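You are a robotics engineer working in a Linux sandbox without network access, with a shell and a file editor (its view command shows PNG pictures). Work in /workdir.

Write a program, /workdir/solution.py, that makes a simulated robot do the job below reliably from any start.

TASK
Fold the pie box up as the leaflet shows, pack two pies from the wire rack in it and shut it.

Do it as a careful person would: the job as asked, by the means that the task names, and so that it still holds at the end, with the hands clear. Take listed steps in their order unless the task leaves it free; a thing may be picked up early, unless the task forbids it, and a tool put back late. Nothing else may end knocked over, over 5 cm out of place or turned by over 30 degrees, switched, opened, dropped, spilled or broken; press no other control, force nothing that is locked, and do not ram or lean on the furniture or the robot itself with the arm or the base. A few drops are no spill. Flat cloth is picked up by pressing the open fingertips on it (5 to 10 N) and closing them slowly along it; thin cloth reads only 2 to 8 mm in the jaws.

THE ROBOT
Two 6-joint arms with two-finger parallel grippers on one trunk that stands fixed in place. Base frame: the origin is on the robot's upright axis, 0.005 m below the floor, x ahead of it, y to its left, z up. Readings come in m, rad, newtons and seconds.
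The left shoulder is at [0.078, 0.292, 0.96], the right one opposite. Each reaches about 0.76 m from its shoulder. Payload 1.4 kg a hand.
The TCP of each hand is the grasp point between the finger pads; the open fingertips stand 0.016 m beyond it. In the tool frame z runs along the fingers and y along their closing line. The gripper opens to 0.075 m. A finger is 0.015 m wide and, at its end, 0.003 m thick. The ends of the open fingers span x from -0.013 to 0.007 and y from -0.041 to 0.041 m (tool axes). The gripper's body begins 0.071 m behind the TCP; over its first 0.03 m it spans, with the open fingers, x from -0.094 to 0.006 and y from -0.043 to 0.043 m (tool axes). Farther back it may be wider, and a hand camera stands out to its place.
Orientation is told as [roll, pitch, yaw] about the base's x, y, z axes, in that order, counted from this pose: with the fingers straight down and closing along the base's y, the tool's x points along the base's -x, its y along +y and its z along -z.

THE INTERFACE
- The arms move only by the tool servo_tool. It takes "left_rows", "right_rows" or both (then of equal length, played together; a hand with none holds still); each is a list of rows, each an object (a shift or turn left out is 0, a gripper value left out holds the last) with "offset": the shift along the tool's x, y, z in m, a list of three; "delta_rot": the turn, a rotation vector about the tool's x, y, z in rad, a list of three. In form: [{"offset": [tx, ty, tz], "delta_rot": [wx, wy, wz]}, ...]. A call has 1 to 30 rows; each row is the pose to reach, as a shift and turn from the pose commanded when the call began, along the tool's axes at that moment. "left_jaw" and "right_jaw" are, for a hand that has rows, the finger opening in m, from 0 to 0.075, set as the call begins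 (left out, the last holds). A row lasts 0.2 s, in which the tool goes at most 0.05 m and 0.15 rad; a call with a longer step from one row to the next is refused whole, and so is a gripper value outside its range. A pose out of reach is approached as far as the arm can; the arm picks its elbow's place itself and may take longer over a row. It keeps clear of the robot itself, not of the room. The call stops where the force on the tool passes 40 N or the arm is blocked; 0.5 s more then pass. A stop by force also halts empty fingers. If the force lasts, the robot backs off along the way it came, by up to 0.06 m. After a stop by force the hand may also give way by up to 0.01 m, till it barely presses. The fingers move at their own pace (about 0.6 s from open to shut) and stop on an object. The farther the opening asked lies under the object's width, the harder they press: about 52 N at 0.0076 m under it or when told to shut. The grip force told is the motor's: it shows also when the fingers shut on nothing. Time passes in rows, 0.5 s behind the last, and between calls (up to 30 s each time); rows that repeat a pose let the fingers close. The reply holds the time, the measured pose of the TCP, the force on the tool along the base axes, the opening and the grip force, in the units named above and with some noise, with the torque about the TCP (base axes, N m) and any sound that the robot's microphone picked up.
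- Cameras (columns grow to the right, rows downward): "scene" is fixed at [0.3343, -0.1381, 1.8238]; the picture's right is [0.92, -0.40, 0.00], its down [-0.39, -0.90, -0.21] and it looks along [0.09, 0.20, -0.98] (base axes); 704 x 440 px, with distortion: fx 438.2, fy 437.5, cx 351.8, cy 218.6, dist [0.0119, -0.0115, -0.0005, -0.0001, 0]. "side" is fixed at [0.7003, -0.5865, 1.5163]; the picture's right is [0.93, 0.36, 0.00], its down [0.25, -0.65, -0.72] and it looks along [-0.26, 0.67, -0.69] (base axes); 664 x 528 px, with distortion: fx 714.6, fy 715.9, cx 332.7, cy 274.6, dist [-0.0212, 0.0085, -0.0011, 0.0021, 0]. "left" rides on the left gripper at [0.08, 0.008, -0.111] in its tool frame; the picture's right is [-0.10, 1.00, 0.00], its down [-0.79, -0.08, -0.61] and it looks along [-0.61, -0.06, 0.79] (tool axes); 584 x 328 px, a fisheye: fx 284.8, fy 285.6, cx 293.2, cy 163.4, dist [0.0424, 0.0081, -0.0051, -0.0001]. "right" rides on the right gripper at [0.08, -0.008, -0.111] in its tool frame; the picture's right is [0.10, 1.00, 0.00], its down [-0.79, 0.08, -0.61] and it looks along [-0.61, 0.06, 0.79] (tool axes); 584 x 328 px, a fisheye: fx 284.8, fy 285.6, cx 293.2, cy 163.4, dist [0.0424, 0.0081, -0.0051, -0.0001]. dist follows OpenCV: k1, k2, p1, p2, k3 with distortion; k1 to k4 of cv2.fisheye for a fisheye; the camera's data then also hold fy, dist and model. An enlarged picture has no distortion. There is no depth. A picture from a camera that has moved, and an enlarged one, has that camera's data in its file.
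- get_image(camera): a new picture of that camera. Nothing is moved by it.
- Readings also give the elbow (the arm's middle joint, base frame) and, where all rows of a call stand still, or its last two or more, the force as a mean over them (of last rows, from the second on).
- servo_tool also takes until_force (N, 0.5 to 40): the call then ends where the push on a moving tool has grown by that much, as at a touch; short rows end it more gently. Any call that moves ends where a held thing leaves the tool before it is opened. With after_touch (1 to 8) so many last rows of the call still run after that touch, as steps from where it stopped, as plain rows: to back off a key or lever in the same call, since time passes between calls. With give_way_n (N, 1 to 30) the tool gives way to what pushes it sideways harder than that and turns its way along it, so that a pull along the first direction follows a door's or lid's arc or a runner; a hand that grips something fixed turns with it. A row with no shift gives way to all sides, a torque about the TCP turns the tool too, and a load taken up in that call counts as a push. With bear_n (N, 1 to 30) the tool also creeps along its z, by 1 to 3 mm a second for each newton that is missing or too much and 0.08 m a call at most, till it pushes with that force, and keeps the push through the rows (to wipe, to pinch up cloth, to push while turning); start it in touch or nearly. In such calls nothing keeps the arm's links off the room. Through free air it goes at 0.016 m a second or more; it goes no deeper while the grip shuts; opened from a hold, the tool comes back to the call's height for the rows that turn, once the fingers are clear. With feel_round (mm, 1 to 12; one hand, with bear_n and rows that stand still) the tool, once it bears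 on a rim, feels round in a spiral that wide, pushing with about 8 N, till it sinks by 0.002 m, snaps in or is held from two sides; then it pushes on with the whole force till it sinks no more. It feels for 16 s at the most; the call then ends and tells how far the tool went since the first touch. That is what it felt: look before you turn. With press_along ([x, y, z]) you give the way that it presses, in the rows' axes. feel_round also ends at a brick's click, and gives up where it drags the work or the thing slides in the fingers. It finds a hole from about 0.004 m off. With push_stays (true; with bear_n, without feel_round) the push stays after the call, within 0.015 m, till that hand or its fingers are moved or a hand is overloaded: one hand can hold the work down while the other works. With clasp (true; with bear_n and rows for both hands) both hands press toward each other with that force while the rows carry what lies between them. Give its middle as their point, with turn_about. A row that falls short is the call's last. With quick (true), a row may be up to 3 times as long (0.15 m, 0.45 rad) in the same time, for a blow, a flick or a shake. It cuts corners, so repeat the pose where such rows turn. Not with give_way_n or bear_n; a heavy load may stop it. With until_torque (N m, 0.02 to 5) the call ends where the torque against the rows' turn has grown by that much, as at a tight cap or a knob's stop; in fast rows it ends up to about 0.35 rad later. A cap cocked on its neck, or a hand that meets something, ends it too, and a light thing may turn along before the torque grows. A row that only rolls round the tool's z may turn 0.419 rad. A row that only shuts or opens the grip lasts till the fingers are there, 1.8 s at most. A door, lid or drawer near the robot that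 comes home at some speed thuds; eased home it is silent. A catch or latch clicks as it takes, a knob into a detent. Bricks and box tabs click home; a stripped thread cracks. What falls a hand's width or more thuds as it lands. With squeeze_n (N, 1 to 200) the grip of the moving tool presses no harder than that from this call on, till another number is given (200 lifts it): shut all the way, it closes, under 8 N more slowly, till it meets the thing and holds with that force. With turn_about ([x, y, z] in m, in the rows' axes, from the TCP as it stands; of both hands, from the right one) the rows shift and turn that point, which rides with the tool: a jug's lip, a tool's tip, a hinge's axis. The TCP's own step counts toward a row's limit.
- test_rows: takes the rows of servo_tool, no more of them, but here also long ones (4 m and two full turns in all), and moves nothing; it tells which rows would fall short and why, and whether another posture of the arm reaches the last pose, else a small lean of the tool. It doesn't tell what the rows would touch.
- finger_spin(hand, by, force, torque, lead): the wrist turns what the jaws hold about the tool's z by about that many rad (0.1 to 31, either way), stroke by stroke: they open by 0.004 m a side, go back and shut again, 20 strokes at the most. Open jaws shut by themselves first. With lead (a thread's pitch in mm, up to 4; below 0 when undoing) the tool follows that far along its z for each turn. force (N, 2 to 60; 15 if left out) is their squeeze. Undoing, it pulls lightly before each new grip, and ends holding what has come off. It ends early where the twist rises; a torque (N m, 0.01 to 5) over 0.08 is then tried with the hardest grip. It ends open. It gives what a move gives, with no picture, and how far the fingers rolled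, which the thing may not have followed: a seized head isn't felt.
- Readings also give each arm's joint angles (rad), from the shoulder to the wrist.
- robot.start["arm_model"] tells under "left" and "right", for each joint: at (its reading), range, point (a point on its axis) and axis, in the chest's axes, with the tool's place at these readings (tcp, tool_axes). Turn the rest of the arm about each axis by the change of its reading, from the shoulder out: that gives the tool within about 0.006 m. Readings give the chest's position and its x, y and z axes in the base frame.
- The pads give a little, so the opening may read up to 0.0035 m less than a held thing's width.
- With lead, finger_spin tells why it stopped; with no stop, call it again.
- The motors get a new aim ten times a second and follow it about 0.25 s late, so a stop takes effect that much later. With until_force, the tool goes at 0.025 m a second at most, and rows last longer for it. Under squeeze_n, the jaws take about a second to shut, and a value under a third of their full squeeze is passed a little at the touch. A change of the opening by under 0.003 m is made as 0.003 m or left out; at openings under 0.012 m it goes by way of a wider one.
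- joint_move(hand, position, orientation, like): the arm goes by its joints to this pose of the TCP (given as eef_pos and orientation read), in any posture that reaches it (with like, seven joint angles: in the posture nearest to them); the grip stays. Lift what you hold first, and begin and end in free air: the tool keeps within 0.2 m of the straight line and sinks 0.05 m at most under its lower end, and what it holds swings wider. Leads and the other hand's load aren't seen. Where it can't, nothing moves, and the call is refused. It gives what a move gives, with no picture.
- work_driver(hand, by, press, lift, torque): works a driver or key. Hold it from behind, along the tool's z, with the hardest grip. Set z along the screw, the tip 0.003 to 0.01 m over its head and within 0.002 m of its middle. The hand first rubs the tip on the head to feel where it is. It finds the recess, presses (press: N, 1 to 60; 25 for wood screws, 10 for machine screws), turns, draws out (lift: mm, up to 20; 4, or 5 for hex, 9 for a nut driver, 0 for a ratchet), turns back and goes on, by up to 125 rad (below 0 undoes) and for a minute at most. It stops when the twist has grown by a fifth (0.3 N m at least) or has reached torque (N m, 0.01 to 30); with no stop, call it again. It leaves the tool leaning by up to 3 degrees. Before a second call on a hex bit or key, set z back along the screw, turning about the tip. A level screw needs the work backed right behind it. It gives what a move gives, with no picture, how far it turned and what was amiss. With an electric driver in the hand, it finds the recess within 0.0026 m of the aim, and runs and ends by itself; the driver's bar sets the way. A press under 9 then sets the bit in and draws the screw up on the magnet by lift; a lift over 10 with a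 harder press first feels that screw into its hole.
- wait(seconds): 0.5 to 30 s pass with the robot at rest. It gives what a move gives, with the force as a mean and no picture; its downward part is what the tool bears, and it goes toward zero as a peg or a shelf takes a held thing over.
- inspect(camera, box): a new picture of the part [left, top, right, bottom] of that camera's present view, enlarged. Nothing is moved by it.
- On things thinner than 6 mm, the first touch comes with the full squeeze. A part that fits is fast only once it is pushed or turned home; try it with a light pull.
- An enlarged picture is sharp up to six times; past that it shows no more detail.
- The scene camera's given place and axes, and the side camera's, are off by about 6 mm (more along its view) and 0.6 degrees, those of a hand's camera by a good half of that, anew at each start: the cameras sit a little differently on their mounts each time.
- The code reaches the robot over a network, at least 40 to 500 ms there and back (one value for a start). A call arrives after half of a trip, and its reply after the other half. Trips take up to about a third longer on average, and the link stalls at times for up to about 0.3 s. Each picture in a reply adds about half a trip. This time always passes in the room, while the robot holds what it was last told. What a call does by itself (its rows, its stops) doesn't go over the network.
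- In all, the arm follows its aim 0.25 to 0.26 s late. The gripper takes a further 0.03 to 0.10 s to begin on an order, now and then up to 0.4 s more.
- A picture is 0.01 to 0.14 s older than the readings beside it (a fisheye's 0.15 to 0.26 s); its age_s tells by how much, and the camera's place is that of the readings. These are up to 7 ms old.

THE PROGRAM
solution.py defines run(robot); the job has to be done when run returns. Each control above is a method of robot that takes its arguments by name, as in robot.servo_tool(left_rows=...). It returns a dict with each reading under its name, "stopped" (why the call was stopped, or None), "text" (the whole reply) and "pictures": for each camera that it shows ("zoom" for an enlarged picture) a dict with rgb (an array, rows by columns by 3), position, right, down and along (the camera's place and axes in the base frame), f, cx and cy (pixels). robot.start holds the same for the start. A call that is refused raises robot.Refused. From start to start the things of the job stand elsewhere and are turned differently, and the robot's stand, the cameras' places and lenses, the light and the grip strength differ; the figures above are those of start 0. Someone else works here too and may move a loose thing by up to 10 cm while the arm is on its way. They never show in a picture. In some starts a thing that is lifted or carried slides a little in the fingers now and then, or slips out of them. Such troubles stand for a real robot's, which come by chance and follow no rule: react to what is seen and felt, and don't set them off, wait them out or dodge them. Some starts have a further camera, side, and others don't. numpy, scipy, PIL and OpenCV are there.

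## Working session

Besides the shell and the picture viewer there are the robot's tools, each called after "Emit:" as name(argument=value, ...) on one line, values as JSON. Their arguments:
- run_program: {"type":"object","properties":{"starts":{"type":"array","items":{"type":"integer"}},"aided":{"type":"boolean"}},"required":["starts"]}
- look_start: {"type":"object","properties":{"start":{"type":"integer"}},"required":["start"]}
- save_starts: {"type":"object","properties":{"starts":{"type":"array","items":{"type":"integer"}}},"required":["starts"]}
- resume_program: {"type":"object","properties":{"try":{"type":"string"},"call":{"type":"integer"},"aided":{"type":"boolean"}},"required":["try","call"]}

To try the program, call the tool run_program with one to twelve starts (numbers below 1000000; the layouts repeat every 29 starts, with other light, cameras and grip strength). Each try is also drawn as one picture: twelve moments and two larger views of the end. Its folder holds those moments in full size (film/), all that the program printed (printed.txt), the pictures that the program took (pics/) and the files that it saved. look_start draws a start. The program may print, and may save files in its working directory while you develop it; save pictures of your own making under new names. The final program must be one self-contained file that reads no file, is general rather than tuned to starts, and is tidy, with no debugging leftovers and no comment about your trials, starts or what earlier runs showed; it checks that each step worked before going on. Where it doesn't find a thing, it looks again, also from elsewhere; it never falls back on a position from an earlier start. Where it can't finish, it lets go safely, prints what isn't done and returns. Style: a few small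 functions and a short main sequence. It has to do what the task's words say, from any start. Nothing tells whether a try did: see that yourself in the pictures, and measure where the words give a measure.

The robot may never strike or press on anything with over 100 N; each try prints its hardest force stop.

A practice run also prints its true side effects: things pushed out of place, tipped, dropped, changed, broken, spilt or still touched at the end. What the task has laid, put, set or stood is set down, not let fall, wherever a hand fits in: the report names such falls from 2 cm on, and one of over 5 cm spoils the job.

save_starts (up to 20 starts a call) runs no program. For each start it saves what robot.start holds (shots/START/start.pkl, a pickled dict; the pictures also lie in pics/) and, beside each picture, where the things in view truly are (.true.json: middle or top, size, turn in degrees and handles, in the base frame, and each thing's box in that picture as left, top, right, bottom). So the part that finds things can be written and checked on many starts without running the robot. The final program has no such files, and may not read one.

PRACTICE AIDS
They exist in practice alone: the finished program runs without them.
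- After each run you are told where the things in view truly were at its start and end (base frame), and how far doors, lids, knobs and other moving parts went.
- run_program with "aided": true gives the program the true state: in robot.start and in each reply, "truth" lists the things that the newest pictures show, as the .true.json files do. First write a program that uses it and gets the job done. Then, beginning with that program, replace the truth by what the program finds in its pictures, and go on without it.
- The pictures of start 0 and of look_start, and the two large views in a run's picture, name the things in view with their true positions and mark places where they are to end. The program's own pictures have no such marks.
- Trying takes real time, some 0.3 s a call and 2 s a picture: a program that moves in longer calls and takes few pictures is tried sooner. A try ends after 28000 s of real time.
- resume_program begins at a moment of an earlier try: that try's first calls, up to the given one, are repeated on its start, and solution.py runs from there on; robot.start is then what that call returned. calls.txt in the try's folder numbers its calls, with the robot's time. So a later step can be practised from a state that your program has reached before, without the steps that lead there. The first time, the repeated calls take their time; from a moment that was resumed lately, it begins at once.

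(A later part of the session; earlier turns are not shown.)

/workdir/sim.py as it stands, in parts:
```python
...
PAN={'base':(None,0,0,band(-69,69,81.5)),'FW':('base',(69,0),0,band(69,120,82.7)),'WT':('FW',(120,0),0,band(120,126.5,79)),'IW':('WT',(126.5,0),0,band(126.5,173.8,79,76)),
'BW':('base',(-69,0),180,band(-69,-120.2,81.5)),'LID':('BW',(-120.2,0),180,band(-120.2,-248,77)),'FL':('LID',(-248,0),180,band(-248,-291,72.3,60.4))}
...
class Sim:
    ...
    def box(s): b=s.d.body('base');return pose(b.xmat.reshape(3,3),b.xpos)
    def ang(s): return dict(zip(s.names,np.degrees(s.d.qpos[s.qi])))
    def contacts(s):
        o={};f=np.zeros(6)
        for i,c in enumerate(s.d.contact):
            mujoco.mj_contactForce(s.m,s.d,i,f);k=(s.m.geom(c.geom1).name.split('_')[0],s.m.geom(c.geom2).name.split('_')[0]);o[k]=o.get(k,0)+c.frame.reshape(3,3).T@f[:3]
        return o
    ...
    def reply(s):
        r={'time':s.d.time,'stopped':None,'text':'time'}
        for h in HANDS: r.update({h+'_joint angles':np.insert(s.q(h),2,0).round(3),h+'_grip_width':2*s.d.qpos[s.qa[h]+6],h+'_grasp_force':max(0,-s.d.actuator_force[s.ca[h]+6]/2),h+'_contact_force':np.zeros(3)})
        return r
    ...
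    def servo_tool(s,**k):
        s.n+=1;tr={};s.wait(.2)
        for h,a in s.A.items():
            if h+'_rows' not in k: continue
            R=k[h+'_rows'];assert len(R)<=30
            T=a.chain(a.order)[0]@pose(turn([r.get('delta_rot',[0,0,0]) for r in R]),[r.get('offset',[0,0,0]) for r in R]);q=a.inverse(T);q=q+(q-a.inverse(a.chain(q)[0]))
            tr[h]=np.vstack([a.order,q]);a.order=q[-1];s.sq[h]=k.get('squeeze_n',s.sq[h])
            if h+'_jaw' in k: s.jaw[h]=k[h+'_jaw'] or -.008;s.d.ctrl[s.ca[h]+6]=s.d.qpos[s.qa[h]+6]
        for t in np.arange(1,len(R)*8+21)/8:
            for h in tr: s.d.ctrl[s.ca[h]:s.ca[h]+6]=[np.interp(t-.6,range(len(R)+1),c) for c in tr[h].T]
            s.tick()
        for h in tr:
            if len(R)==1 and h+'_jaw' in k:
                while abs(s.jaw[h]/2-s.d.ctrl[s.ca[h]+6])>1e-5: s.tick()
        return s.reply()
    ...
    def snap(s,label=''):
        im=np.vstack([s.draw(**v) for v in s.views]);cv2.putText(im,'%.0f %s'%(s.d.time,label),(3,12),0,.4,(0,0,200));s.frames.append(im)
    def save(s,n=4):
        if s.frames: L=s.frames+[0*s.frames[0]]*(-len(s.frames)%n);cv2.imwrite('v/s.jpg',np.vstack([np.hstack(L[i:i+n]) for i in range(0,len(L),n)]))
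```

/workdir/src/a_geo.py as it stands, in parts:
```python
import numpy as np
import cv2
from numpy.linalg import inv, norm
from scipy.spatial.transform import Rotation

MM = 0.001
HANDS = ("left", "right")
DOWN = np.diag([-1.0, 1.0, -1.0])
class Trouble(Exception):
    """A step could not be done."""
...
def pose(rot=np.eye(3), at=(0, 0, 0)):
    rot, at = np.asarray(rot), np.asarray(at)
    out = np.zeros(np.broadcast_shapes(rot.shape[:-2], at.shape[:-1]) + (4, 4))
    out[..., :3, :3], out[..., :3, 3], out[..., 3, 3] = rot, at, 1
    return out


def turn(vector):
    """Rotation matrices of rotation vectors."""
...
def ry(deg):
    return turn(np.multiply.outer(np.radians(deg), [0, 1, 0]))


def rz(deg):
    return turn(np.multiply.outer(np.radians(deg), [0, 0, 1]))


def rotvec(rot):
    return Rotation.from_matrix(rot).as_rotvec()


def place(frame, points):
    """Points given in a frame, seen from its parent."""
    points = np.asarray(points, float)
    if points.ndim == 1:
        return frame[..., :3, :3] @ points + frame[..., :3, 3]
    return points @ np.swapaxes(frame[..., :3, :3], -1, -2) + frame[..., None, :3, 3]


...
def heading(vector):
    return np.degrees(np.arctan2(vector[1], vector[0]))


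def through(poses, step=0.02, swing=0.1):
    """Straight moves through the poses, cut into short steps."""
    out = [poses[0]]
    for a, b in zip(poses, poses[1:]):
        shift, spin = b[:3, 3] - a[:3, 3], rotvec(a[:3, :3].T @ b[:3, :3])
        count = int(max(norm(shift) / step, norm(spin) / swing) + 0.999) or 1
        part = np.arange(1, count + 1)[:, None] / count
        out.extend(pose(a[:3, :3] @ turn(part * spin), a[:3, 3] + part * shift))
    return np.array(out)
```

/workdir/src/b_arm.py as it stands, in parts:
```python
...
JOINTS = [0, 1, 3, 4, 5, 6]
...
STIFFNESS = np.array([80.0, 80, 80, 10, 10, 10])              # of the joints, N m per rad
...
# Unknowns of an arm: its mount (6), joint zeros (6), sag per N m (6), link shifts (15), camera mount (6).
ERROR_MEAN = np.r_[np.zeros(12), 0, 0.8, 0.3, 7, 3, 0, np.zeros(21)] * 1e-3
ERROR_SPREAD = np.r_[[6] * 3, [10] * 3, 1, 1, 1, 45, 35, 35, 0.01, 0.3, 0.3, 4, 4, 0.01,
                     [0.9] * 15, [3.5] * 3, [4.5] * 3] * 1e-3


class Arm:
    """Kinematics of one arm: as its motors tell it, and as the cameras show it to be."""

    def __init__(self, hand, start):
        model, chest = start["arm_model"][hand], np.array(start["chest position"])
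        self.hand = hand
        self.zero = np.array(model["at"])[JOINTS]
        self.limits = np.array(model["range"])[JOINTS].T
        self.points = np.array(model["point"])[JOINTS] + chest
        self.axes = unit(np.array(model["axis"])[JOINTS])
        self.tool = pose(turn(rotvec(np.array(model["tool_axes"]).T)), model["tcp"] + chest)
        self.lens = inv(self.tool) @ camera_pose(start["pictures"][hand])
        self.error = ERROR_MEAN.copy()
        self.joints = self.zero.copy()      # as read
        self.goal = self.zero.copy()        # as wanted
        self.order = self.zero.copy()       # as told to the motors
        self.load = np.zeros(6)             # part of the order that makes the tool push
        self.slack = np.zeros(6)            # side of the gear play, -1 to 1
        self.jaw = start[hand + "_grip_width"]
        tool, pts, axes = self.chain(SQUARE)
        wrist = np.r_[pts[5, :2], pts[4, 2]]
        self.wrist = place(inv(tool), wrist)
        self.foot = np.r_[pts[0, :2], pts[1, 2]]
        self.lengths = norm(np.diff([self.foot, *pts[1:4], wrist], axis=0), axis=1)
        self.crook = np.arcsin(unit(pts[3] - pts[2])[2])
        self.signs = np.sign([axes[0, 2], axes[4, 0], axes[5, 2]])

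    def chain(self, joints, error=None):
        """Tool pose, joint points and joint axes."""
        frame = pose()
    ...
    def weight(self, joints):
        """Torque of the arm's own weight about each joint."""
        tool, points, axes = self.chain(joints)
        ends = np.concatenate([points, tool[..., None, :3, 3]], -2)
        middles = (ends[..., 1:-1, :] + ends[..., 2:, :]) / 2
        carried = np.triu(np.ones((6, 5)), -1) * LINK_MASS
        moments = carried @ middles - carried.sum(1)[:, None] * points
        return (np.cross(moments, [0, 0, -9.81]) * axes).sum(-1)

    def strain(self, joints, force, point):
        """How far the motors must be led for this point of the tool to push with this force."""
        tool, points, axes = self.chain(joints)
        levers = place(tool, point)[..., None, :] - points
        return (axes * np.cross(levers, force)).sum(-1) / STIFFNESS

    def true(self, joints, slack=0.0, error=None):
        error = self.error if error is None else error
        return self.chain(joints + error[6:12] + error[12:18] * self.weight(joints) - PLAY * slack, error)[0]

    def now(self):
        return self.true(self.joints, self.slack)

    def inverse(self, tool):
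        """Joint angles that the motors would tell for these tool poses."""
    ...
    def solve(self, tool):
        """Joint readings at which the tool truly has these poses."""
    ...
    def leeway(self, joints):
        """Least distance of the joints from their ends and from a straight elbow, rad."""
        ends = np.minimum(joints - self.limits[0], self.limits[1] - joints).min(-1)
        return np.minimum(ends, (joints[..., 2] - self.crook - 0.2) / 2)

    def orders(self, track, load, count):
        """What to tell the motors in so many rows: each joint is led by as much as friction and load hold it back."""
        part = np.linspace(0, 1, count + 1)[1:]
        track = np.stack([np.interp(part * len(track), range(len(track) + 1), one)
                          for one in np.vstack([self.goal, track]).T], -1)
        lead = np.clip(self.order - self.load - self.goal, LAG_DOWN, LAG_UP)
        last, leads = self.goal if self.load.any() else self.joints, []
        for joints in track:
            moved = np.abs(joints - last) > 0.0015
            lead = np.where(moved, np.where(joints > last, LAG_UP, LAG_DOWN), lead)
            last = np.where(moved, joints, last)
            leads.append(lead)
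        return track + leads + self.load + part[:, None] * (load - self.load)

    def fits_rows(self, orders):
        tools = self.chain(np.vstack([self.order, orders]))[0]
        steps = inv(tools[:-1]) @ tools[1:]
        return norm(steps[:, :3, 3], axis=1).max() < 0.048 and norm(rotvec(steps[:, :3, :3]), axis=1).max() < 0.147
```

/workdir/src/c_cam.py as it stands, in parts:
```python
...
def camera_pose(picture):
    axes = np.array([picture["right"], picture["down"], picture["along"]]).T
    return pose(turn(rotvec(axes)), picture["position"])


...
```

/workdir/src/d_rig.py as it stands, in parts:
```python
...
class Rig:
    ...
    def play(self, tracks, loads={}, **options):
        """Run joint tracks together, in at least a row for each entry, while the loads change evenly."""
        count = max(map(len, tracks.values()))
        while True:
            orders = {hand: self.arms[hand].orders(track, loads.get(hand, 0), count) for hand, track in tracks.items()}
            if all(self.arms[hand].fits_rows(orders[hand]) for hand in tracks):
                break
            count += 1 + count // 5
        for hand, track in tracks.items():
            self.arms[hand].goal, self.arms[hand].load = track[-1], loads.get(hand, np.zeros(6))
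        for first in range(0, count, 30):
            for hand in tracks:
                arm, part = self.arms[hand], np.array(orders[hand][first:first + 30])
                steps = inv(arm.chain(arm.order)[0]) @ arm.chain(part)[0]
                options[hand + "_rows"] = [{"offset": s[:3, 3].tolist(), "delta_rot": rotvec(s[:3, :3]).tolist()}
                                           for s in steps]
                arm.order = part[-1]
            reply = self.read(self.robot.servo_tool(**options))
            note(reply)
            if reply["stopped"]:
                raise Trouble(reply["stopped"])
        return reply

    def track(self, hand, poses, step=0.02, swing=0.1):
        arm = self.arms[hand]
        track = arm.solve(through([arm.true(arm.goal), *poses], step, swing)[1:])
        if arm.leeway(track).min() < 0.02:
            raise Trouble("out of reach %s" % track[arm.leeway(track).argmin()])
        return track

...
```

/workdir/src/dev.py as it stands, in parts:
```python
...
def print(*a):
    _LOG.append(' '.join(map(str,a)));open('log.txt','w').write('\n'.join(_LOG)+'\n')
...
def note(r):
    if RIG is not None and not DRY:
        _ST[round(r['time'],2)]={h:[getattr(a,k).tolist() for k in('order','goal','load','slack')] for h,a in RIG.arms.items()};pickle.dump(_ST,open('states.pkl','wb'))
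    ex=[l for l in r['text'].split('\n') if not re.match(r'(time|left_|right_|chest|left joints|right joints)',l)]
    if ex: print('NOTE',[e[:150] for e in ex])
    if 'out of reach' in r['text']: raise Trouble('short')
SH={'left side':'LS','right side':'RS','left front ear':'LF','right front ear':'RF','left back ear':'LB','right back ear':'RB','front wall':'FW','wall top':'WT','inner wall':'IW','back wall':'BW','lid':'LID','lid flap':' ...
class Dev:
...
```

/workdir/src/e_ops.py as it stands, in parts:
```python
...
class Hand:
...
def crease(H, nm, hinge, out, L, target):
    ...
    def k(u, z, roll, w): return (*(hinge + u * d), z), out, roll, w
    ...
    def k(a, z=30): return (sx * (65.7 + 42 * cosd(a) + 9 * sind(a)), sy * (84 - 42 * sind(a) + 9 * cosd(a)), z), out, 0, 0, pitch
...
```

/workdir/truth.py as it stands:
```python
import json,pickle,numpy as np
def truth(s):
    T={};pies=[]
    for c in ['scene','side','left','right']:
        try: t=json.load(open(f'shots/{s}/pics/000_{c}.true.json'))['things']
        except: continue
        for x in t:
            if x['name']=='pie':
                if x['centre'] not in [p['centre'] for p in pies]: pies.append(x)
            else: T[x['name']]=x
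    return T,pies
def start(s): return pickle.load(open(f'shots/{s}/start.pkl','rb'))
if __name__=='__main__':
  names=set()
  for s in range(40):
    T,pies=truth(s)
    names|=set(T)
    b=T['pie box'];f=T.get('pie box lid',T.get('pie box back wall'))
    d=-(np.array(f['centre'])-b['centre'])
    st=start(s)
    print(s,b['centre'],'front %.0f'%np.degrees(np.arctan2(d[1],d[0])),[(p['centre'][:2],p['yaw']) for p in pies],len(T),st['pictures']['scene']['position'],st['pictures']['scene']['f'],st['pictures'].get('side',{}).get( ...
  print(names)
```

```bash
cd /workdir && mkdir -p old && cp -r src old/src && mkdir -p s && python3 - <<'E'
g=open('src/a_geo.py').read()
g=g.replace("import numpy as np\nimport cv2\n","from collections import namedtuple\nfrom itertools import product\n\nimport cv2\nimport numpy as np\n").replace("MM = 0.001\n","").replace("step=0.02, swing=0.1","step, swing")
g=g.replace("def through(",'''def cos(deg):
    return np.cos(np.radians(deg))


def sin(deg):
    return np.sin(np.radians(deg))


def through(''')
open('s/a_geo.py','w').write(g)
a=open('src/b_arm.py').read()
a=a.replace('np.array(model["point"])[JOINTS] + chest','(np.array(model["point"])[JOINTS] + chest) * 1000').replace('model["tcp"] + chest)','(model["tcp"] + chest) * 1000)')
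a=a.replace("[[6] * 3, [10]","[[6000] * 3, [10]").replace("[0.9] * 15, [3.5] * 3","[900] * 15, [3500] * 3").replace("[0, 0, -9.81]","[0, 0, -9.81e-3]").replace("/ STIFFNESS","/ 1000 / STIFFNESS").replace("< 0.048","< 48").replace('start[hand + "_grip_width"]','start[hand + "_grip_width"] * 1000')
a=a.replace("\n\nclass Arm:",'''# Balls that fill a hand: centre in the tool's frame, radius, and how the ball moves with the opening.
HAND_BALLS = np.array(
    [(x, side * r * 0.6, z, r, side / 2) for side in (-1, 1)
     for z, r, row in [(-15, 7, (0, -24)), (-35, 10, (-3, -22, -41)), (-55, 13, (-5, -32, -60))] for x in row]
    + [(x, y, -88, 20, 0) for x in (-10, -44, -78) for y in (-26, 26)]
    + [(-44, 0, -120, 42, 0), (-44, 0, -166, 42, 0), (86, 0, -119, 30, 0), (35, 0, -122, 18, 0)])


class Arm:''')
a=a.replace("    def orders(",'''    def balls(self, joints, width):
        """Centres and radii of balls that fill the hand and the arm."""
        tool, points, _ = self.chain(joints + self.error[6:12], self.error)
        spread = np.multiply.outer(width, np.outer(HAND_BALLS[:, 4], [0, 1, 0]))
        limbs = [points[..., i, :] * (1 - part) + points[..., i + 1, :] * part
                 for i, part in [(1, 0.5), (2, 0), (2, 0.3), (2, 0.55), (2, 0.8), (3, 0), (4, 0)]]
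        centres = np.concatenate([place(tool, HAND_BALLS[:, :3] + spread), np.stack(limbs, -2)], -2)
        return centres, np.r_[HAND_BALLS[:, 3], [42] * len(limbs)]

    def orders(''')
open('s/b_arm.py','w').write(a)
c=open('src/c_cam.py').read().replace('picture["position"])','np.array(picture["position"]) * 1000)').replace("1e-3)","1)")
open('s/c_cam.py','w').write(c)
E
cat > s/d_box.py <<'E'
# ---------------------------------------------------------------- the box

# The blank in its own frame: x toward the front wall, z up from the middle of the card's thickness.
Panel = namedtuple("Panel", "parent hinge outward outline")
CARD = 1.6      # half of the card's thickness


def blank():
    def band(start, end, width, end_width=None):
        return [(start, -width), (end, -(end_width or width)), (end, end_width or width), (start, width)]
    side = [(-66, 81.5), (66, 81.5), (66, 132.3), (-66, 132.3)]
    ear = [(65.7, 84.5), (124.5, 84.5), (124.5, 120.5), (104.7, 130.3), (65.7, 130.3)]
    wing = [(-240.8, 77), (-225.3, 119.8), (-173.8, 119.8), (-145, 102), (-135.9, 94.5), (-129, 85), (-127.2, 77)]
    panels = {"base": Panel(None, (0, 0), 0, band(-69, 69, 81.5)),
              "front wall": Panel("base", (69, 0), 0, band(69, 120, 82.7)),
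              "wall top": Panel("front wall", (120, 0), 0, band(120, 126.5, 79)),
              "inner wall": Panel("wall top", (126.5, 0), 0, band(126.5, 173.8, 79, 76)),
              "back wall": Panel("base", (-69, 0), 180, band(-69, -120.2, 81.5)),
              "lid": Panel("back wall", (-120.2, 0), 180, band(-120.2, -248, 77)),
              "flap": Panel("lid", (-248, 0), 180, band(-248, -291, 72.3, 60.4))}
    for name, y in (("left", -1), ("right", 1)):
        panels[name + " side"] = Panel("base", (0, 81.5 * y), 90 * y, np.multiply(side, [1, y]))
        panels[name + " wing"] = Panel("lid", (-199, 77 * y), 90 * y, np.multiply(wing, [1, y]))
        for end, x in (("front", 1), ("back", -1)):
            panels[f"{name} {end} ear"] = Panel(name + " side", (65.7 * x, 107 * y), 90 - 90 * x, np.multiply(ear, [x, y]))
    return panels


PANELS = blank()


def solid(frame, corners):
    """The upright block round points of a frame: the way into its own frame, and its half sizes."""
    low, high = np.min(corners, 0), np.max(corners, 0)
    return inv(frame @ pose(at=(low + high) / 2)), (high - low) / 2


def clearance(centres, radii, solids):
    """Least gap between a set of balls and the blocks."""
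    gaps = []
    for inward, half in solids:
        beyond = np.abs(place(inward, centres)) - half
        gaps.append((norm(np.maximum(beyond, 0), axis=-1) + np.minimum(beyond.max(-1), 0) - radii).min(-1))
    return np.min(gaps, 0)


class Box:
    """Where the box lies and how far each of its creases is folded."""

    def __init__(self, frame):
        self.frame = frame
        self.angles = dict.fromkeys(PANELS, 0.0)

    def hinge(self, name):
        """A frame on the panel's crease: x along the unfolded panel, z toward the side it folds to."""
        panel = PANELS[name]
        return self.panel(panel.parent) @ pose(rz(panel.outward), [*panel.hinge, 0])

    def panel(self, name):
        """Takes the panel's points from the flat blank to where they are."""
        if name == "base":
            return self.frame
        panel = PANELS[name]
        return self.hinge(name) @ pose(ry(-self.angles[name])) @ inv(pose(rz(panel.outward), [*panel.hinge, 0]))

    def length(self, name):
        panel = PANELS[name]
        return (np.subtract(panel.outline, panel.hinge) @ [cos(panel.outward), sin(panel.outward)]).max()

    def corners(self, name, z=CARD):
        return place(self.panel(name), [(x, y, z) for x, y in PANELS[name].outline])

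    def solids(self, but=()):
        return [solid(self.panel(name), [(x, y, z) for x, y in panel.outline for z in (-CARD, CARD)])
                for name, panel in PANELS.items() if name not in but]


E
cat > s/e_rig.py <<'E'
# ---------------------------------------------------------------- moving

Aim = namedtuple("Aim", "tool point width")     # pose of a hand, its point that touches, its opening
Plan = namedtuple("Plan", "cost hand way centres radii")
TIP = 14.5
TRUNK = solid(pose(), [(-100, -420, 0), (160, 420, 900)])


def fingers(frame, at, roll, width, pitch, flip, tip=0):
    """A hand that points down a frame's z and closes along its x, then rolls about y and leans toward its camera.

    The finger on the low side of x (tip -1), that on the high side (1) or their middle (0) ends at the given point.
    """
    point = np.array([np.clip(pitch, -5.5, 6.5) * abs(tip), tip * flip * width / 2, TIP])
    return Aim(frame @ pose(ry(-roll) @ rz(-90 * flip) @ DOWN @ ry(-pitch), at) @ pose(at=-point), point, width)


def raised(aim, height):
    return aim._replace(tool=pose(at=[0, 0, height]) @ aim.tool)


class Rig:
    """The robot with its two arms, and what it knows of the table."""

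    def __init__(self, robot):
        self.robot = robot
        self.arms = {hand: Arm(hand, robot.start) for hand in HANDS}
        self.reply = robot.start
        self.box = None
        self.obstacles = []

    def read(self, reply):
        self.reply = reply
        for hand, arm in self.arms.items():
            joints = np.array(reply[hand + "_joint angles"])[JOINTS]
            arm.slack = np.clip(arm.slack + (joints - arm.joints) / 0.004, -1, 1)
            arm.joints, arm.jaw = joints, reply[hand + "_grip_width"] * 1000
        note(self, reply)
        return reply

    def play(self, tracks, loads={}, **options):
        """Run joint tracks together, in at least a row for each entry, while the loads change evenly."""
        count = max(map(len, tracks.values()))
        while True:
            orders = {hand: self.arms[hand].orders(track, loads.get(hand, 0), count) for hand, track in tracks.items()}
            if all(self.arms[hand].fits_rows(orders[hand]) for hand in tracks):
                break
            count += 1 + count // 5
        for first in range(0, count, 30):
            for hand, track in tracks.items():
                arm, part = self.arms[hand], orders[hand][first:first + 30]
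                options[hand + "_rows"] = [
                    {"offset": (step[:3, 3] / 1000).tolist(), "delta_rot": rotvec(step[:3, :3]).tolist()}
                    for step in inv(arm.chain(arm.order)[0]) @ arm.chain(part)[0]]
                arm.order, arm.goal, arm.load = part[-1], track[-1], loads.get(hand, np.zeros(6))
            reply = self.read(self.robot.servo_tool(**options))
            if reply["stopped"] or "out of reach" in reply["text"]:
                for arm in self.arms.values():
                    arm.order, arm.goal, arm.load = arm.joints, arm.joints, np.zeros(6)
                raise Trouble(reply["stopped"] or "a move fell short")

    def track(self, hand, aims, step, swing):
        arm = self.arms[hand]
        track = arm.solve(through([arm.true(arm.goal)] + [aim.tool for aim in aims], step, swing)[1:])
        if arm.leeway(track).min() < 0:
            raise Trouble("out of reach")
        return track

    def move(self, hand, *aims, push=(0, 0, 0), jaw=None, squeeze=200, step=20, swing=0.12):
        """Go straight through the aims, pushing at the last with a force given in the box's axes."""
        track = self.track(hand, aims, step, swing)
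        load = self.arms[hand].strain(track[-1], self.box.frame[:3, :3] @ push, aims[-1].point)
        options = {} if jaw is None else {hand + "_jaw": min(jaw, 75) / 1000, "squeeze_n": squeeze}
        self.play({hand: track}, {hand: load}, **options)

    def force(self, **aims):
        """A short step against springy card: the motors are led by as much as the card has bent the arms so far."""
        arms = {hand: self.arms[hand] for hand in aims}
        self.play({hand: self.track(hand, [aims[hand]], 8, 0.07) for hand in aims},
                  {hand: np.clip(arm.load + arm.goal - arm.joints, -0.4, 0.4) for hand, arm in arms.items()},
                  squeeze_n=200, **{hand + "_jaw": aims[hand].width / 1000
                                    for hand, arm in arms.items() if abs(aims[hand].width - arm.jaw) > 3})

    def grip(self, hand, jaw, squeeze=200):
        arm = self.arms[hand]
        self.play({hand: arm.goal[None]}, {hand: arm.load}, squeeze_n=squeeze, **{hand + "_jaw": jaw / 1000})
        return arm.jaw

    def wait(self, seconds):
        self.read(self.robot.wait(seconds=seconds))

    def press(self, hand, aim, push, **options):
        """Set the fingertip down gently, then bear on it."""
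        self.move(hand, raised(aim, 10), **options)
        self.move(hand, aim, step=3)
        self.move(hand, aim, aim, aim, push=push)

    def aloft(self, hand, joints):
        """The way straight up until the hand is over everything."""
        arm = self.arms[hand]
        tool, (centres, radii) = arm.true(joints), arm.balls(joints, 75)
        top = max(self.box.frame[2, 3] + 50, *(self.box.corners(name)[:, 2].max() for name in PANELS))
        rise = max(top + 45 - (centres[:, 2] - radii).min(), 1)
        track = arm.solve(through([tool, pose(at=[0, 0, rise]) @ tool], 20, 1))
        return track[:max(1, np.argmin(np.r_[arm.leeway(track), 0] > 0.03))]

    def travel(self, goals, **jaws):
        """Take the hands up, across and down to these joint angles."""
        ups = {hand: self.aloft(hand, self.arms[hand].goal) for hand in goals}
        downs = {hand: self.aloft(hand, goals[hand])[::-1] for hand in goals}
        self.play(ups)
        count = max(int(np.abs(ups[hand][-1] - downs[hand][0]).sum() / 0.18) + 2 for hand in goals)
        self.play({hand: np.vstack([np.linspace(ups[hand][-1], downs[hand][0], count), downs[hand]]) for hand in goals},
                  squeeze_n=200, **{hand + "_jaw": jaw / 1000 for hand, jaw in jaws.items()})

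    def approach(self, **aims):
        """Bring the hands to these aims, and a hand without one out of the way."""
        self.travel({hand: arm.solve(aims[hand].tool) if hand in aims else arm.rest for hand, arm in self.arms.items()},
                    **{hand: aim.width for hand, aim in aims.items()})

    def plans(self, hand, aims_of, *choices, touching=(), dislike=lambda *way: 0):
        """The ways to do a move that the arm can reach, those with the most room first."""
        arm, ways = self.arms[hand], list(product(*choices))
        aims = [aims_of(*way) for way in ways]
        joints = arm.solve(np.array([[aim.tool for aim in row] for row in aims]))
        centres, radii = arm.balls(joints, np.array([[aim.width for aim in row] for row in aims]))
        table = solid(self.box.frame, [(-2000, -2000, -500), (2000, 2000, 0)])
        room = np.array([arm.leeway(joints) * 150 - 5, clearance(centres, radii, self.box.solids(touching)) * 2,
                         clearance(centres, radii, [TRUNK, table, *self.obstacles])]).min(-1)
        cost = np.exp(-room / 8).sum(0) + [dislike(*way) for way in ways]
        return [Plan(cost[i], hand, ways[i], centres[i], radii) for i in np.argsort(cost) if room[0, i] > 0]


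def best(*groups):
    """The cheapest plan, or the cheapest pair of plans that keep clear of each other."""
    def cost(plans):
        if len(plans) == 1:
            return plans[0].cost
        one, other = plans
        gaps = cdist(one.centres.reshape(-1, 3), other.centres.reshape(-1, 3))
        gap = (gaps - np.resize(one.radii, len(gaps))[:, None] - np.resize(other.radii, gaps.shape[1])).min()
        return one.cost + other.cost + np.exp((12 - gap) / 8)
    if not all(groups):
        raise Trouble("out of reach")
    chosen = min(product(*(group[:80] for group in groups)), key=cost)
    rep("plan %.2f %s" % (cost(chosen), [(p.hand[0], round(float(p.cost), 2), p.way) for p in chosen]), plain=True)
    return cost(chosen), *chosen


E
sed -i 's/^from scipy.spatial.transform/from scipy.spatial.distance import cdist\nfrom scipy.spatial.transform/' s/a_geo.py
python3 - <<'E'
a=open('/workdir/s/b_arm.py').read()
a=a.replace("axes[5, 2]])\n","axes[5, 2]])\n        aside = pose(rz(35 if hand == \"left\" else -20), self.foot)\n        self.rest = self.inverse(aside @ pose(DOWN, [260, 0, 10]))\n")
open('/workdir/s/b_arm.py','w').write(a)
E
cat > s/g_fold.py <<'E'
# ---------------------------------------------------------------- folding

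FLIPS = (1, -1)
FRONT = ("front wall", "wall top", "inner wall")
LID = ("back wall", "lid", "flap", "left wing", "right wing")


def other(hand):
    return HANDS[hand == "left"]


def upright(pitch, *rest):
    return (pitch / 60) ** 2


def holder(rig, hand, x, y, spin, roll, pitch):
    """Shut fingers that hold the blank down at a spot."""
    spot = place(rig.box.frame, [x, y, 0])
    frame = pose(rz(heading(spot - rig.arms[hand].foot) + 90 + spin), spot)
    return fingers(frame, (0, 0, 0), roll, 0, pitch, 1, -1)


def holding_plans(rig, hand, xs, touching=()):
    def aims(*way):
        aim = holder(rig, hand, *way)
        return [aim, raised(aim, 50)]
    return rig.plans(hand, aims, xs, (-35, 0, 35), (-90, -45, 0, 45, 90), (-35, -18, 0, 18, 35), (0, 15, 30),
                     touching=touching, dislike=lambda x, y, spin, roll, pitch: (y / 150) ** 2 + (roll / 120) ** 2)


def hold_down(rig, plan, start, along=0, down=20):
    """One hand holds the blank down while the other gets ready."""
    aim = holder(rig, plan.hand, *plan.way)
    rig.approach(**{plan.hand: raised(aim, 10), other(plan.hand): start})
    rig.press(plan.hand, aim, (along, 0, -down))


def fold_ear(rig, name, end=136):
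    """Take an ear by its faces from above and turn it in."""
    hinge = rig.box.hinge(name)
    up = np.sign(hinge[2, 1])

    def aim(angle, pitch, flip, width=3):
        radius = 44 if flip == up else 34
        return fingers(hinge, (radius * cos(angle), 0, radius * sin(angle)), angle - 90, width, 90 * up * flip + pitch, flip)
    angles = np.linspace(rig.box.angles[name], end, 7)
    options = []
    for hand in HANDS:
        turning = rig.plans(hand, lambda *way: [aim(a, *way) for a in angles], (-20, -10, 0, 10, 20, 30), FLIPS,
                            touching=(name, PANELS[name].parent), dislike=upright)
        if turning:
            options.append(best(turning, holding_plans(rig, other(hand), (-200, -150, -95, -30, 30, 95, 150))))
    if not options:
        raise Trouble("out of reach")
    _, work, hold = min(options, key=lambda option: option[0])
    hold_down(rig, hold, aim(angles[0], *work.way, 30), down=15)
    rig.grip(work.hand, 0)
    rig.move(work.hand, *[aim(a, *work.way) for a in np.linspace(angles[0], end, 22)])
    rig.wait(3)
    rep("turned", work.hand)
    rig.move(work.hand, *[aim(a, *work.way) for a in np.linspace(end, 78, 9)], swing=0.14)
    rig.grip(work.hand, 16)


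def lift_front(rig):
    """Push the front's edge toward its crease and lift it, so that a finger fits under it."""
    hinge, length, lean = rig.box.hinge("front wall"), 104.8, 18

    def aim(angle, radius, pitch, flip):
        return fingers(hinge, (radius * cos(angle), 0, radius * sin(angle) - 1), -lean, 75, pitch, flip, 1)
    _, work, hold = best(rig.plans("right", lambda *way: [aim(0, length + 10, *way), aim(45, length, *way)],
                                   (-10, 0, 10, 20, 30), FLIPS, touching=FRONT, dislike=upright),
                         holding_plans(rig, "left", (-20, 0, 20)))
    hold_down(rig, hold, raised(aim(0, length + 10, *work.way), 10), along=3)
    rig.move("right", aim(0, length + 8, *work.way), push=(0, 0, -2), step=3)
    rep("down", "right")
    rig.move("right", aim(0, length, *work.way), push=(-8, 0, -1.5), step=2)
    rep("push", "right")
    for angle in (9, 18, 27, 36, 45):
        rig.move("right", aim(angle, length, *work.way), push=ry(-angle) @ [-7, 0, angle / 19], step=6)
        rep("lift", "right")
    rig.move("right", aim(20, length + 20, *work.way), step=10)


# The right hand's upper fingertip (x, z), its roll and its opening, from the front wall's crease.
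CURL = [(125, 22, -45, 25), (106, 22, -45, 25), (79, 30, -45, 30), (68, 43, -45, 35), (56, 55, -45, 40), (43, 65, -45, 45),
        (29, 72, -45, 45), (11, 72, -45, 48), (-7, 66, -45, 48), (-23, 62, -40, 48), (-37, 58, -32, 45),
        (-41, 49, -22, 45), (-42, 40, -12, 45), (-39, 32, -5, 41), (-34, 25, 0, 36), (-27, 20, 0, 29),
        (-21, 17, 0, 23), (-14, 15, 0, 16), (-9, 14, 0, 10)]


def roll_front(rig):
    """One finger raises the front wall, the other rolls the inner wall over the ears; a pinch clicks it home."""
    hinge = rig.box.hinge("front wall")

    def aims(pitch, flip):
        return [fingers(hinge, (x, 0, z), roll, width, pitch, flip, -1) for x, z, roll, width in CURL]
    ears = ("left front ear", "right front ear")
    _, work, hold = best(rig.plans("right", lambda *way: aims(*way)[::3], (-10, 0, 10, 20, 30), FLIPS,
                                   touching=FRONT + ears, dislike=upright),
                         holding_plans(rig, "left", (-35, -20, -5)))
    steps = aims(*work.way)
    hold_down(rig, hold, steps[0], along=5)
    for aim in steps[1:]:
        rig.force(right=aim)
        rep("curl", "right", snap=True)
    rig.grip("right", 4)
    rep("pinch", "right")
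    rig.move("right", steps[-1], steps[-1], jaw=30)


E
cat > loc.py <<'E'
from sim import *
import time,traceback,glob
def load(sim,quiet=False,noise=0,seed=0,snap=0):
    G={};exec(compile(''.join(open(f).read() for f in sorted(glob.glob('s/[a-y]_*.py'))),'sol','exec'),G);rng=np.random.default_rng(seed)
    G['note']=lambda *a:None;G['PLAY'][:]=0;G['ERROR_MEAN'][:]=0
    rig=G['Rig'](sim);told=sim.ang();cnt=[0];sim.log=[]
    for a in rig.arms.values(): a.error[:3]=rng.normal(size=3)*noise
    def rep(label='',*hs,plain=False,**k):
        o=label
        if not plain:
            d=inv(sim.B0)@sim.box();A=sim.ang();f=lambda v:' '.join('%d'%round(x) for x in v);ch={k:v for k,v in A.items() if abs(v-told[k])>1.9};told.update(ch)
            o+=' t%.0f [%s] %.0f/%.0f |'%(sim.d.time,f(d[:3,3]*1e3),heading(d[:3,0]),np.degrees(np.arccos(min(1,d[2,2]))))+' '.join('%s%.0f'%kv for kv in ch.items())+' CLICK'*(sim.click and 'IW' in ch)
            for h in hs: a=rig.arms[h];o+=' |e[%s] w%.0f'%(f(sim.B0[:3,:3].T@(place(a.now(),[0,0,16])-place(a.true(a.goal),[0,0,16]))),a.jaw)
            o+=' |'+' '.join('%s:%s %.0f'%(*k,norm(v)) for k,v in sim.contacts().items() if norm(v)>1.4 and not(k[0]=='table' and k[1] in PAN)).replace('left','l').replace('right','r')
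        sim.log.append(o)
        if not quiet: print(o)
        if k.get('snap') and snap:
            cnt[0]+=1
            if cnt[0]%snap==0: sim.snap(label)
    def look(rig,*a,**k):
        B=sim.box();rig.box=G['Box'](pose(rz(heading(B[:3,0])+rng.normal()*noise*.4),B[:3,3]*1000+rng.normal(size=3)*noise*[1,1,0]));A=sim.ang()
        rig.box.angles.update({n:A[k]+rng.normal()*noise*1.5*(A[k]>3) for n,k in SH.items()})
    G['look']=look;G['rep']=rep;look(rig)
    return G,rig
SH={'left side':'LS','right side':'RS','left front ear':'LF','right front ear':'RF','left back ear':'LB','right back ear':'RB','front wall':'FW','wall top':'WT','inner wall':'IW','back wall':'BW','lid':'LID','flap':'FL','left wing':'LW','right wing':'RW'}
E
sed -i "s/armature=\"1\" damping=\"60\"/range=\"0 .04\" solreflimit=\".005 1\" armature=\"1\" damping=\"60\"/" sim.py
cat > x.py <<'E'
from loc import *
sim=Sim(1,rest=dict(RS=78,LS=78));G,rig=load(sim)
for n in('right back ear','left back ear','right front ear','left front ear'):
    t=time.time();G['fold_ear'](rig,n);sim.snap();rig.approach();G['look'](rig);G['rep']('rest %.0f'%(time.time()-t))
sim.save();print({k:round(v) for k,v in sim.peak.items() if v>3 and 'f1' not in k[1] and 'f-1' not in k[1] and k[0]!='table'})
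E
python3 x.py | cut -c1-200 | head -40
```

```text
plan 0.07 [('l', 0.0, (0, 1)), ('r', 0.06, (150, 0, -45, 0, 15))]
turned t19 [-1 -4 1] 5/0 |FW-2 RS73 RB131 |e[-9 -7 1] w2 |IW:rf1 2 IW:rf-1 7 RB:lf1 65 RB:lf-1 60
rest 5 t30 [1 -1 0] 5/0 |FW0 RS78 RB72 |
plan 45.05 [('r', 42.21, (10, 1)), ('l', 0.1, (-200, 0, -90, 0, 30))]
turned t51 [1 -1 0] 5/0 | |e[18 12 5] w-0 |torso:rcam 5 LID:lf1 11 LID:lf-1 12
rest 3 t63 [1 -1 0] 5/0 | |Traceback (most recent call last):
  File "/workdir/x.py", line 4, in <module>
    t=time.time();G['fold_ear'](rig,n);sim.snap();rig.approach();G['look'](rig);G['rep']('rest %.0f'%(time.time()-t))
                  ~~~~~~~~~~~~~^^^^^^^
  File "sol", line 552, in fold_ear
Trouble: out of reach
```

```bash
cd /workdir && python3 - <<'E'
s=open('s/g_fold.py').read()
a=s.index("def fold_ear");b=s.index("def lift_front")
s=s[:a]+'''def fold_ear(rig, name, end=138):
    """Take an ear by its faces from above and turn it in; jaws that start askew spare the wrist some of the turn."""
    side, start = PANELS[name].parent, rig.box.angles[name]
    flat = rig.box.hinge(name)
    rig.box.angles[side] = max(rig.box.angles[side], 84)
    hinge = rig.box.hinge(name)
    up = np.sign(hinge[2, 1])

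    def aim(angle, pitch, flip, askew, width=3, frame=hinge):
        radius = 44 if flip != up else 34
        return fingers(frame, (radius * cos(angle), 0, radius * sin(angle)), max(angle, askew) - 90, width,
                       90 * up * flip + pitch, flip)

    def aims(*way):
        return [aim(start, *way, 30 + 0.8 * way[2], flat)] + [aim(a, *way) for a in np.linspace(max(start, way[2]), end, 5)]
    options = []
    for hand in HANDS:
        turning = rig.plans(hand, aims, (-20, -10, 0, 10, 20, 30), FLIPS, (0, 25, 45), touching=(name, side),
                            dislike=lambda pitch, flip, askew: upright(pitch) + askew / 150)
        if turning:
            options.append(best(turning, holding_plans(rig, other(hand), (-200, -150, -95, -30, 30, 95, 160))))
    if not options:
        raise Trouble("out of reach")
    _, work, hold = min(options, key=lambda option: option[0])
    first = max(start, work.way[2])
    hold_down(rig, hold, aims(*work.way)[0])
    rep("ready", work.hand)
    rig.move(work.hand, aim(first, *work.way), step=8, jaw=20 + work.way[2] / 4)
    rig.grip(work.hand, 0)
    rep("shut", work.hand)
    rig.move(work.hand, *[aim(a, *work.way) for a in np.linspace(first, end, 10)], swing=0.13)
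    rig.wait(3)
    rep("turned", work.hand)
    rig.move(work.hand, *[aim(a, *work.way) for a in np.linspace(end, 78, 9)], swing=0.14)
    rig.grip(work.hand, 16)


'''+s[b:]
open('s/g_fold.py','w').write(s)
E
python3 x.py | cut -c1-200 | head -40
```

```text
plan 0.07 [('l', 0.0, (0, 1, 0)), ('r', 0.06, (160, 0, -45, 0, 15))]
ready t10 [0 0 0] 0/0 | |e[-1 -1 -1] w30 |IW:rf1 10 IW:rf-1 11
shut t12 [0 0 0] -0/0 |RS84 |e[3 0 3] w3 |IW:rf1 12 IW:rf-1 13 RB:lf1 52 RB:lf-1 53
turned t21 [0 0 0] 0/0 |RB137 |e[-2 0 2] w3 |IW:rf1 11 IW:rf-1 12 RB:lf1 53 RB:lf-1 52
rest 5 t32 [1 -2 0] -0/0 |RS78 RB78 |
plan 0.97 [('l', 0.86, (-10, 1, 25)), ('r', 0.11, (160, 0, 0, 18, 15))]
plan 29.38 [('r', 27.09, (10, 1, 0)), ('l', 0.09, (-200, 0, -90, 0, 30))]
ready t45 [1 -2 0] -0/0 | |e[0 0 0] w50 |IW:rf-1 21
shut t47 [1 -2 1] -0/0 |LS84 LB25 |e[-1 1 0] w3 |IW:rf-1 25 LB:lf1 52 LB:lf-1 52
turned t55 [3 4 1] -1/0 |LS82 LB136 |e[-1 6 -1] w3 |IW:rf-1 24 LB:lf1 59 LB:lf-1 58
rest 5 t65 [3 4 0] -2/0 |LS78 LB78 |
plan 3.60 [('l', 0.24, (-10, -1, 25)), ('r', 0.12, (160, 0, -90, 18, 0))]
ready t78 [3 4 0] -2/0 | |e[1 -3 -2] w50 |IW:rf-1 29
shut t80 [3 4 0] -2/0 |RS84 RF25 |e[2 -1 3] w3 |IW:rf-1 26 RF:lf1 52 RF:lf-1 53
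turned t88 [3 4 1] -2/1 |RF136 |e[0 -2 3] w3 |IW:rf-1 23 RS:lf1 14 RF:lf1 72 RF:lf-1 66
rest 6 t99 [8 -4 0] -4/0 |RS78 RF76 |
plan 2.33 [('l', 0.24, (10, -1, 0)), ('r', 0.11, (160, 0, 0, 18, 15))]
plan 0.27 [('r', 0.21, (0, -1, 25)), ('l', 0.06, (-200, 0, -90, 0, 15))]
ready t111 [8 -4 0] -4/0 | |e[-1 -2 -1] w50 |LID:lf1 10 LID:lf-1 13
shut t113 [5 5 1] -2/1 |LS81 LF23 |e[0 9 3] w2 |LID:lf1 25 LID:lf-1 32 LF:rf1 65 LF:rf-1 72
turned t121 [5 4 0] -0/0 |LF133 |e[10 4 4] w2 |LID:lf-1 40 LF:rf1 68 LF:rf-1 61
rest 5 t132 [-5 13 0] 7/0 |LS78 LF76 |
{}
```

```bash
cd /workdir && sed -i 's/hold_down(rig, hold, aims(\*work.way)\[0\])/hold_down(rig, hold, aims(*work.way)[0], down=16)/' s/g_fold.py && cat > x.py <<'E'
from loc import *
sim=Sim(1,rest=dict(RS=78,LS=78,RF=75,LF=75,RB=75,LB=75));G,rig=load(sim,snap=2)
sim.views=[dict(az=8,el=12,at=(.07,0,.06),sc=1200,hide=('rightcam','rightstalk','right1','right2','right0'))]
G['lift_front'](rig);rig.approach();G['look'](rig);G['rep']('rest')
G['roll_front'](rig);rig.approach();G['rep']('rest')
sim.save();print({k:round(v) for k,v in sim.peak.items() if v>3 and 'f1' not in k[1] and 'f-1' not in k[1] and k[0]!='table'})
E
python3 x.py | cut -c1-200 | head -40
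```

```text
plan 0.20 [('r', 0.12, (10, -1)), ('l', 0.07, (-20, 0, -45, 0, 30))]
down t12 [0 0 0] 0/0 | |e[1 -1 1] w75 |table:rf-1 4 base:lf1 10 base:lf-1 12
push t14 [0 0 0] 0/0 | |e[0 0 1] w76 |base:lf1 10 base:lf-1 12 IW:rf-1 8
lift t15 [0 0 0] 0/0 |FW4 WT6 IW5 |e[-1 0 2] w76 |base:lf1 11 base:lf-1 12 IW:rf-1 7
lift t16 [0 0 0] 0/0 |FW9 WT11 IW10 |e[-2 0 2] w76 |base:lf1 12 base:lf-1 14 IW:rf-1 7
lift t18 [0 0 0] 0/0 |FW0 WT-0 IW-0 |e[-40 -6 9] w75 |base:lf1 16 base:lf-1 14
lift t19 [0 0 0] 0/0 | |e[-38 -4 6] w75 |base:lf1 13 base:lf-1 12
lift t20 [0 0 0] 0/0 | |e[-38 -6 4] w75 |base:lf1 12 base:lf-1 10
rest t30 [0 0 0] -0/0 | |
plan 0.84 [('r', 0.41, (30, -1)), ('l', 0.11, (-20, 0, 45, -18, 15))]
curl t42 [0 0 0] -0/0 | |e[1 1 2] w25 |base:lf1 23
curl t44 [0 0 0] -0/0 | |e[0 0 0] w30 |base:lf1 23
curl t45 [0 0 0] -0/0 | |e[0 0 1] w35 |base:lf1 23
curl t46 [0 0 0] -0/0 | |e[0 0 0] w40 |base:lf1 23
curl t47 [0 0 0] -0/0 | |e[0 -1 -1] w45 |base:lf1 23
curl t48 [0 0 0] -0/0 | |e[0 1 1] w45 |base:lf1 23
curl t49 [0 0 0] -0/0 | |e[0 -1 -1] w48 |base:lf1 23
curl t51 [0 0 0] -0/0 | |e[0 0 0] w48 |base:lf1 23
curl t52 [0 0 0] -0/0 | |e[-1 0 1] w48 |base:lf1 23
curl t53 [0 0 0] -0/0 | |e[-1 0 1] w48 |base:lf1 23
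curl t54 [0 0 0] -0/0 | |e[2 0 -2] w48 |base:lf1 23
curl t56 [0 0 0] -0/0 | |e[0 0 0] w48 |base:lf1 23
curl t57 [0 0 0] -0/0 | |e[0 0 0] w41 |base:lf1 23
curl t58 [0 0 0] -0/0 | |e[1 0 -1] w36 |base:lf1 23
curl t59 [0 0 0] -0/0 | |e[2 1 0] w29 |base:lf1 23
curl t60 [0 0 0] -0/0 | |e[-1 0 0] w23 |base:lf1 23
curl t60 [0 0 0] -0/0 | |e[0 0 1] w16 |base:lf1 23
curl t61 [0 0 0] -0/0 | |e[0 0 0] w10 |base:lf1 23
pinch t62 [0 0 0] -0/0 | |e[0 0 0] w4 |base:lf1 23
rest t71 [-1 -1 0] -0/0 | |
{}
```

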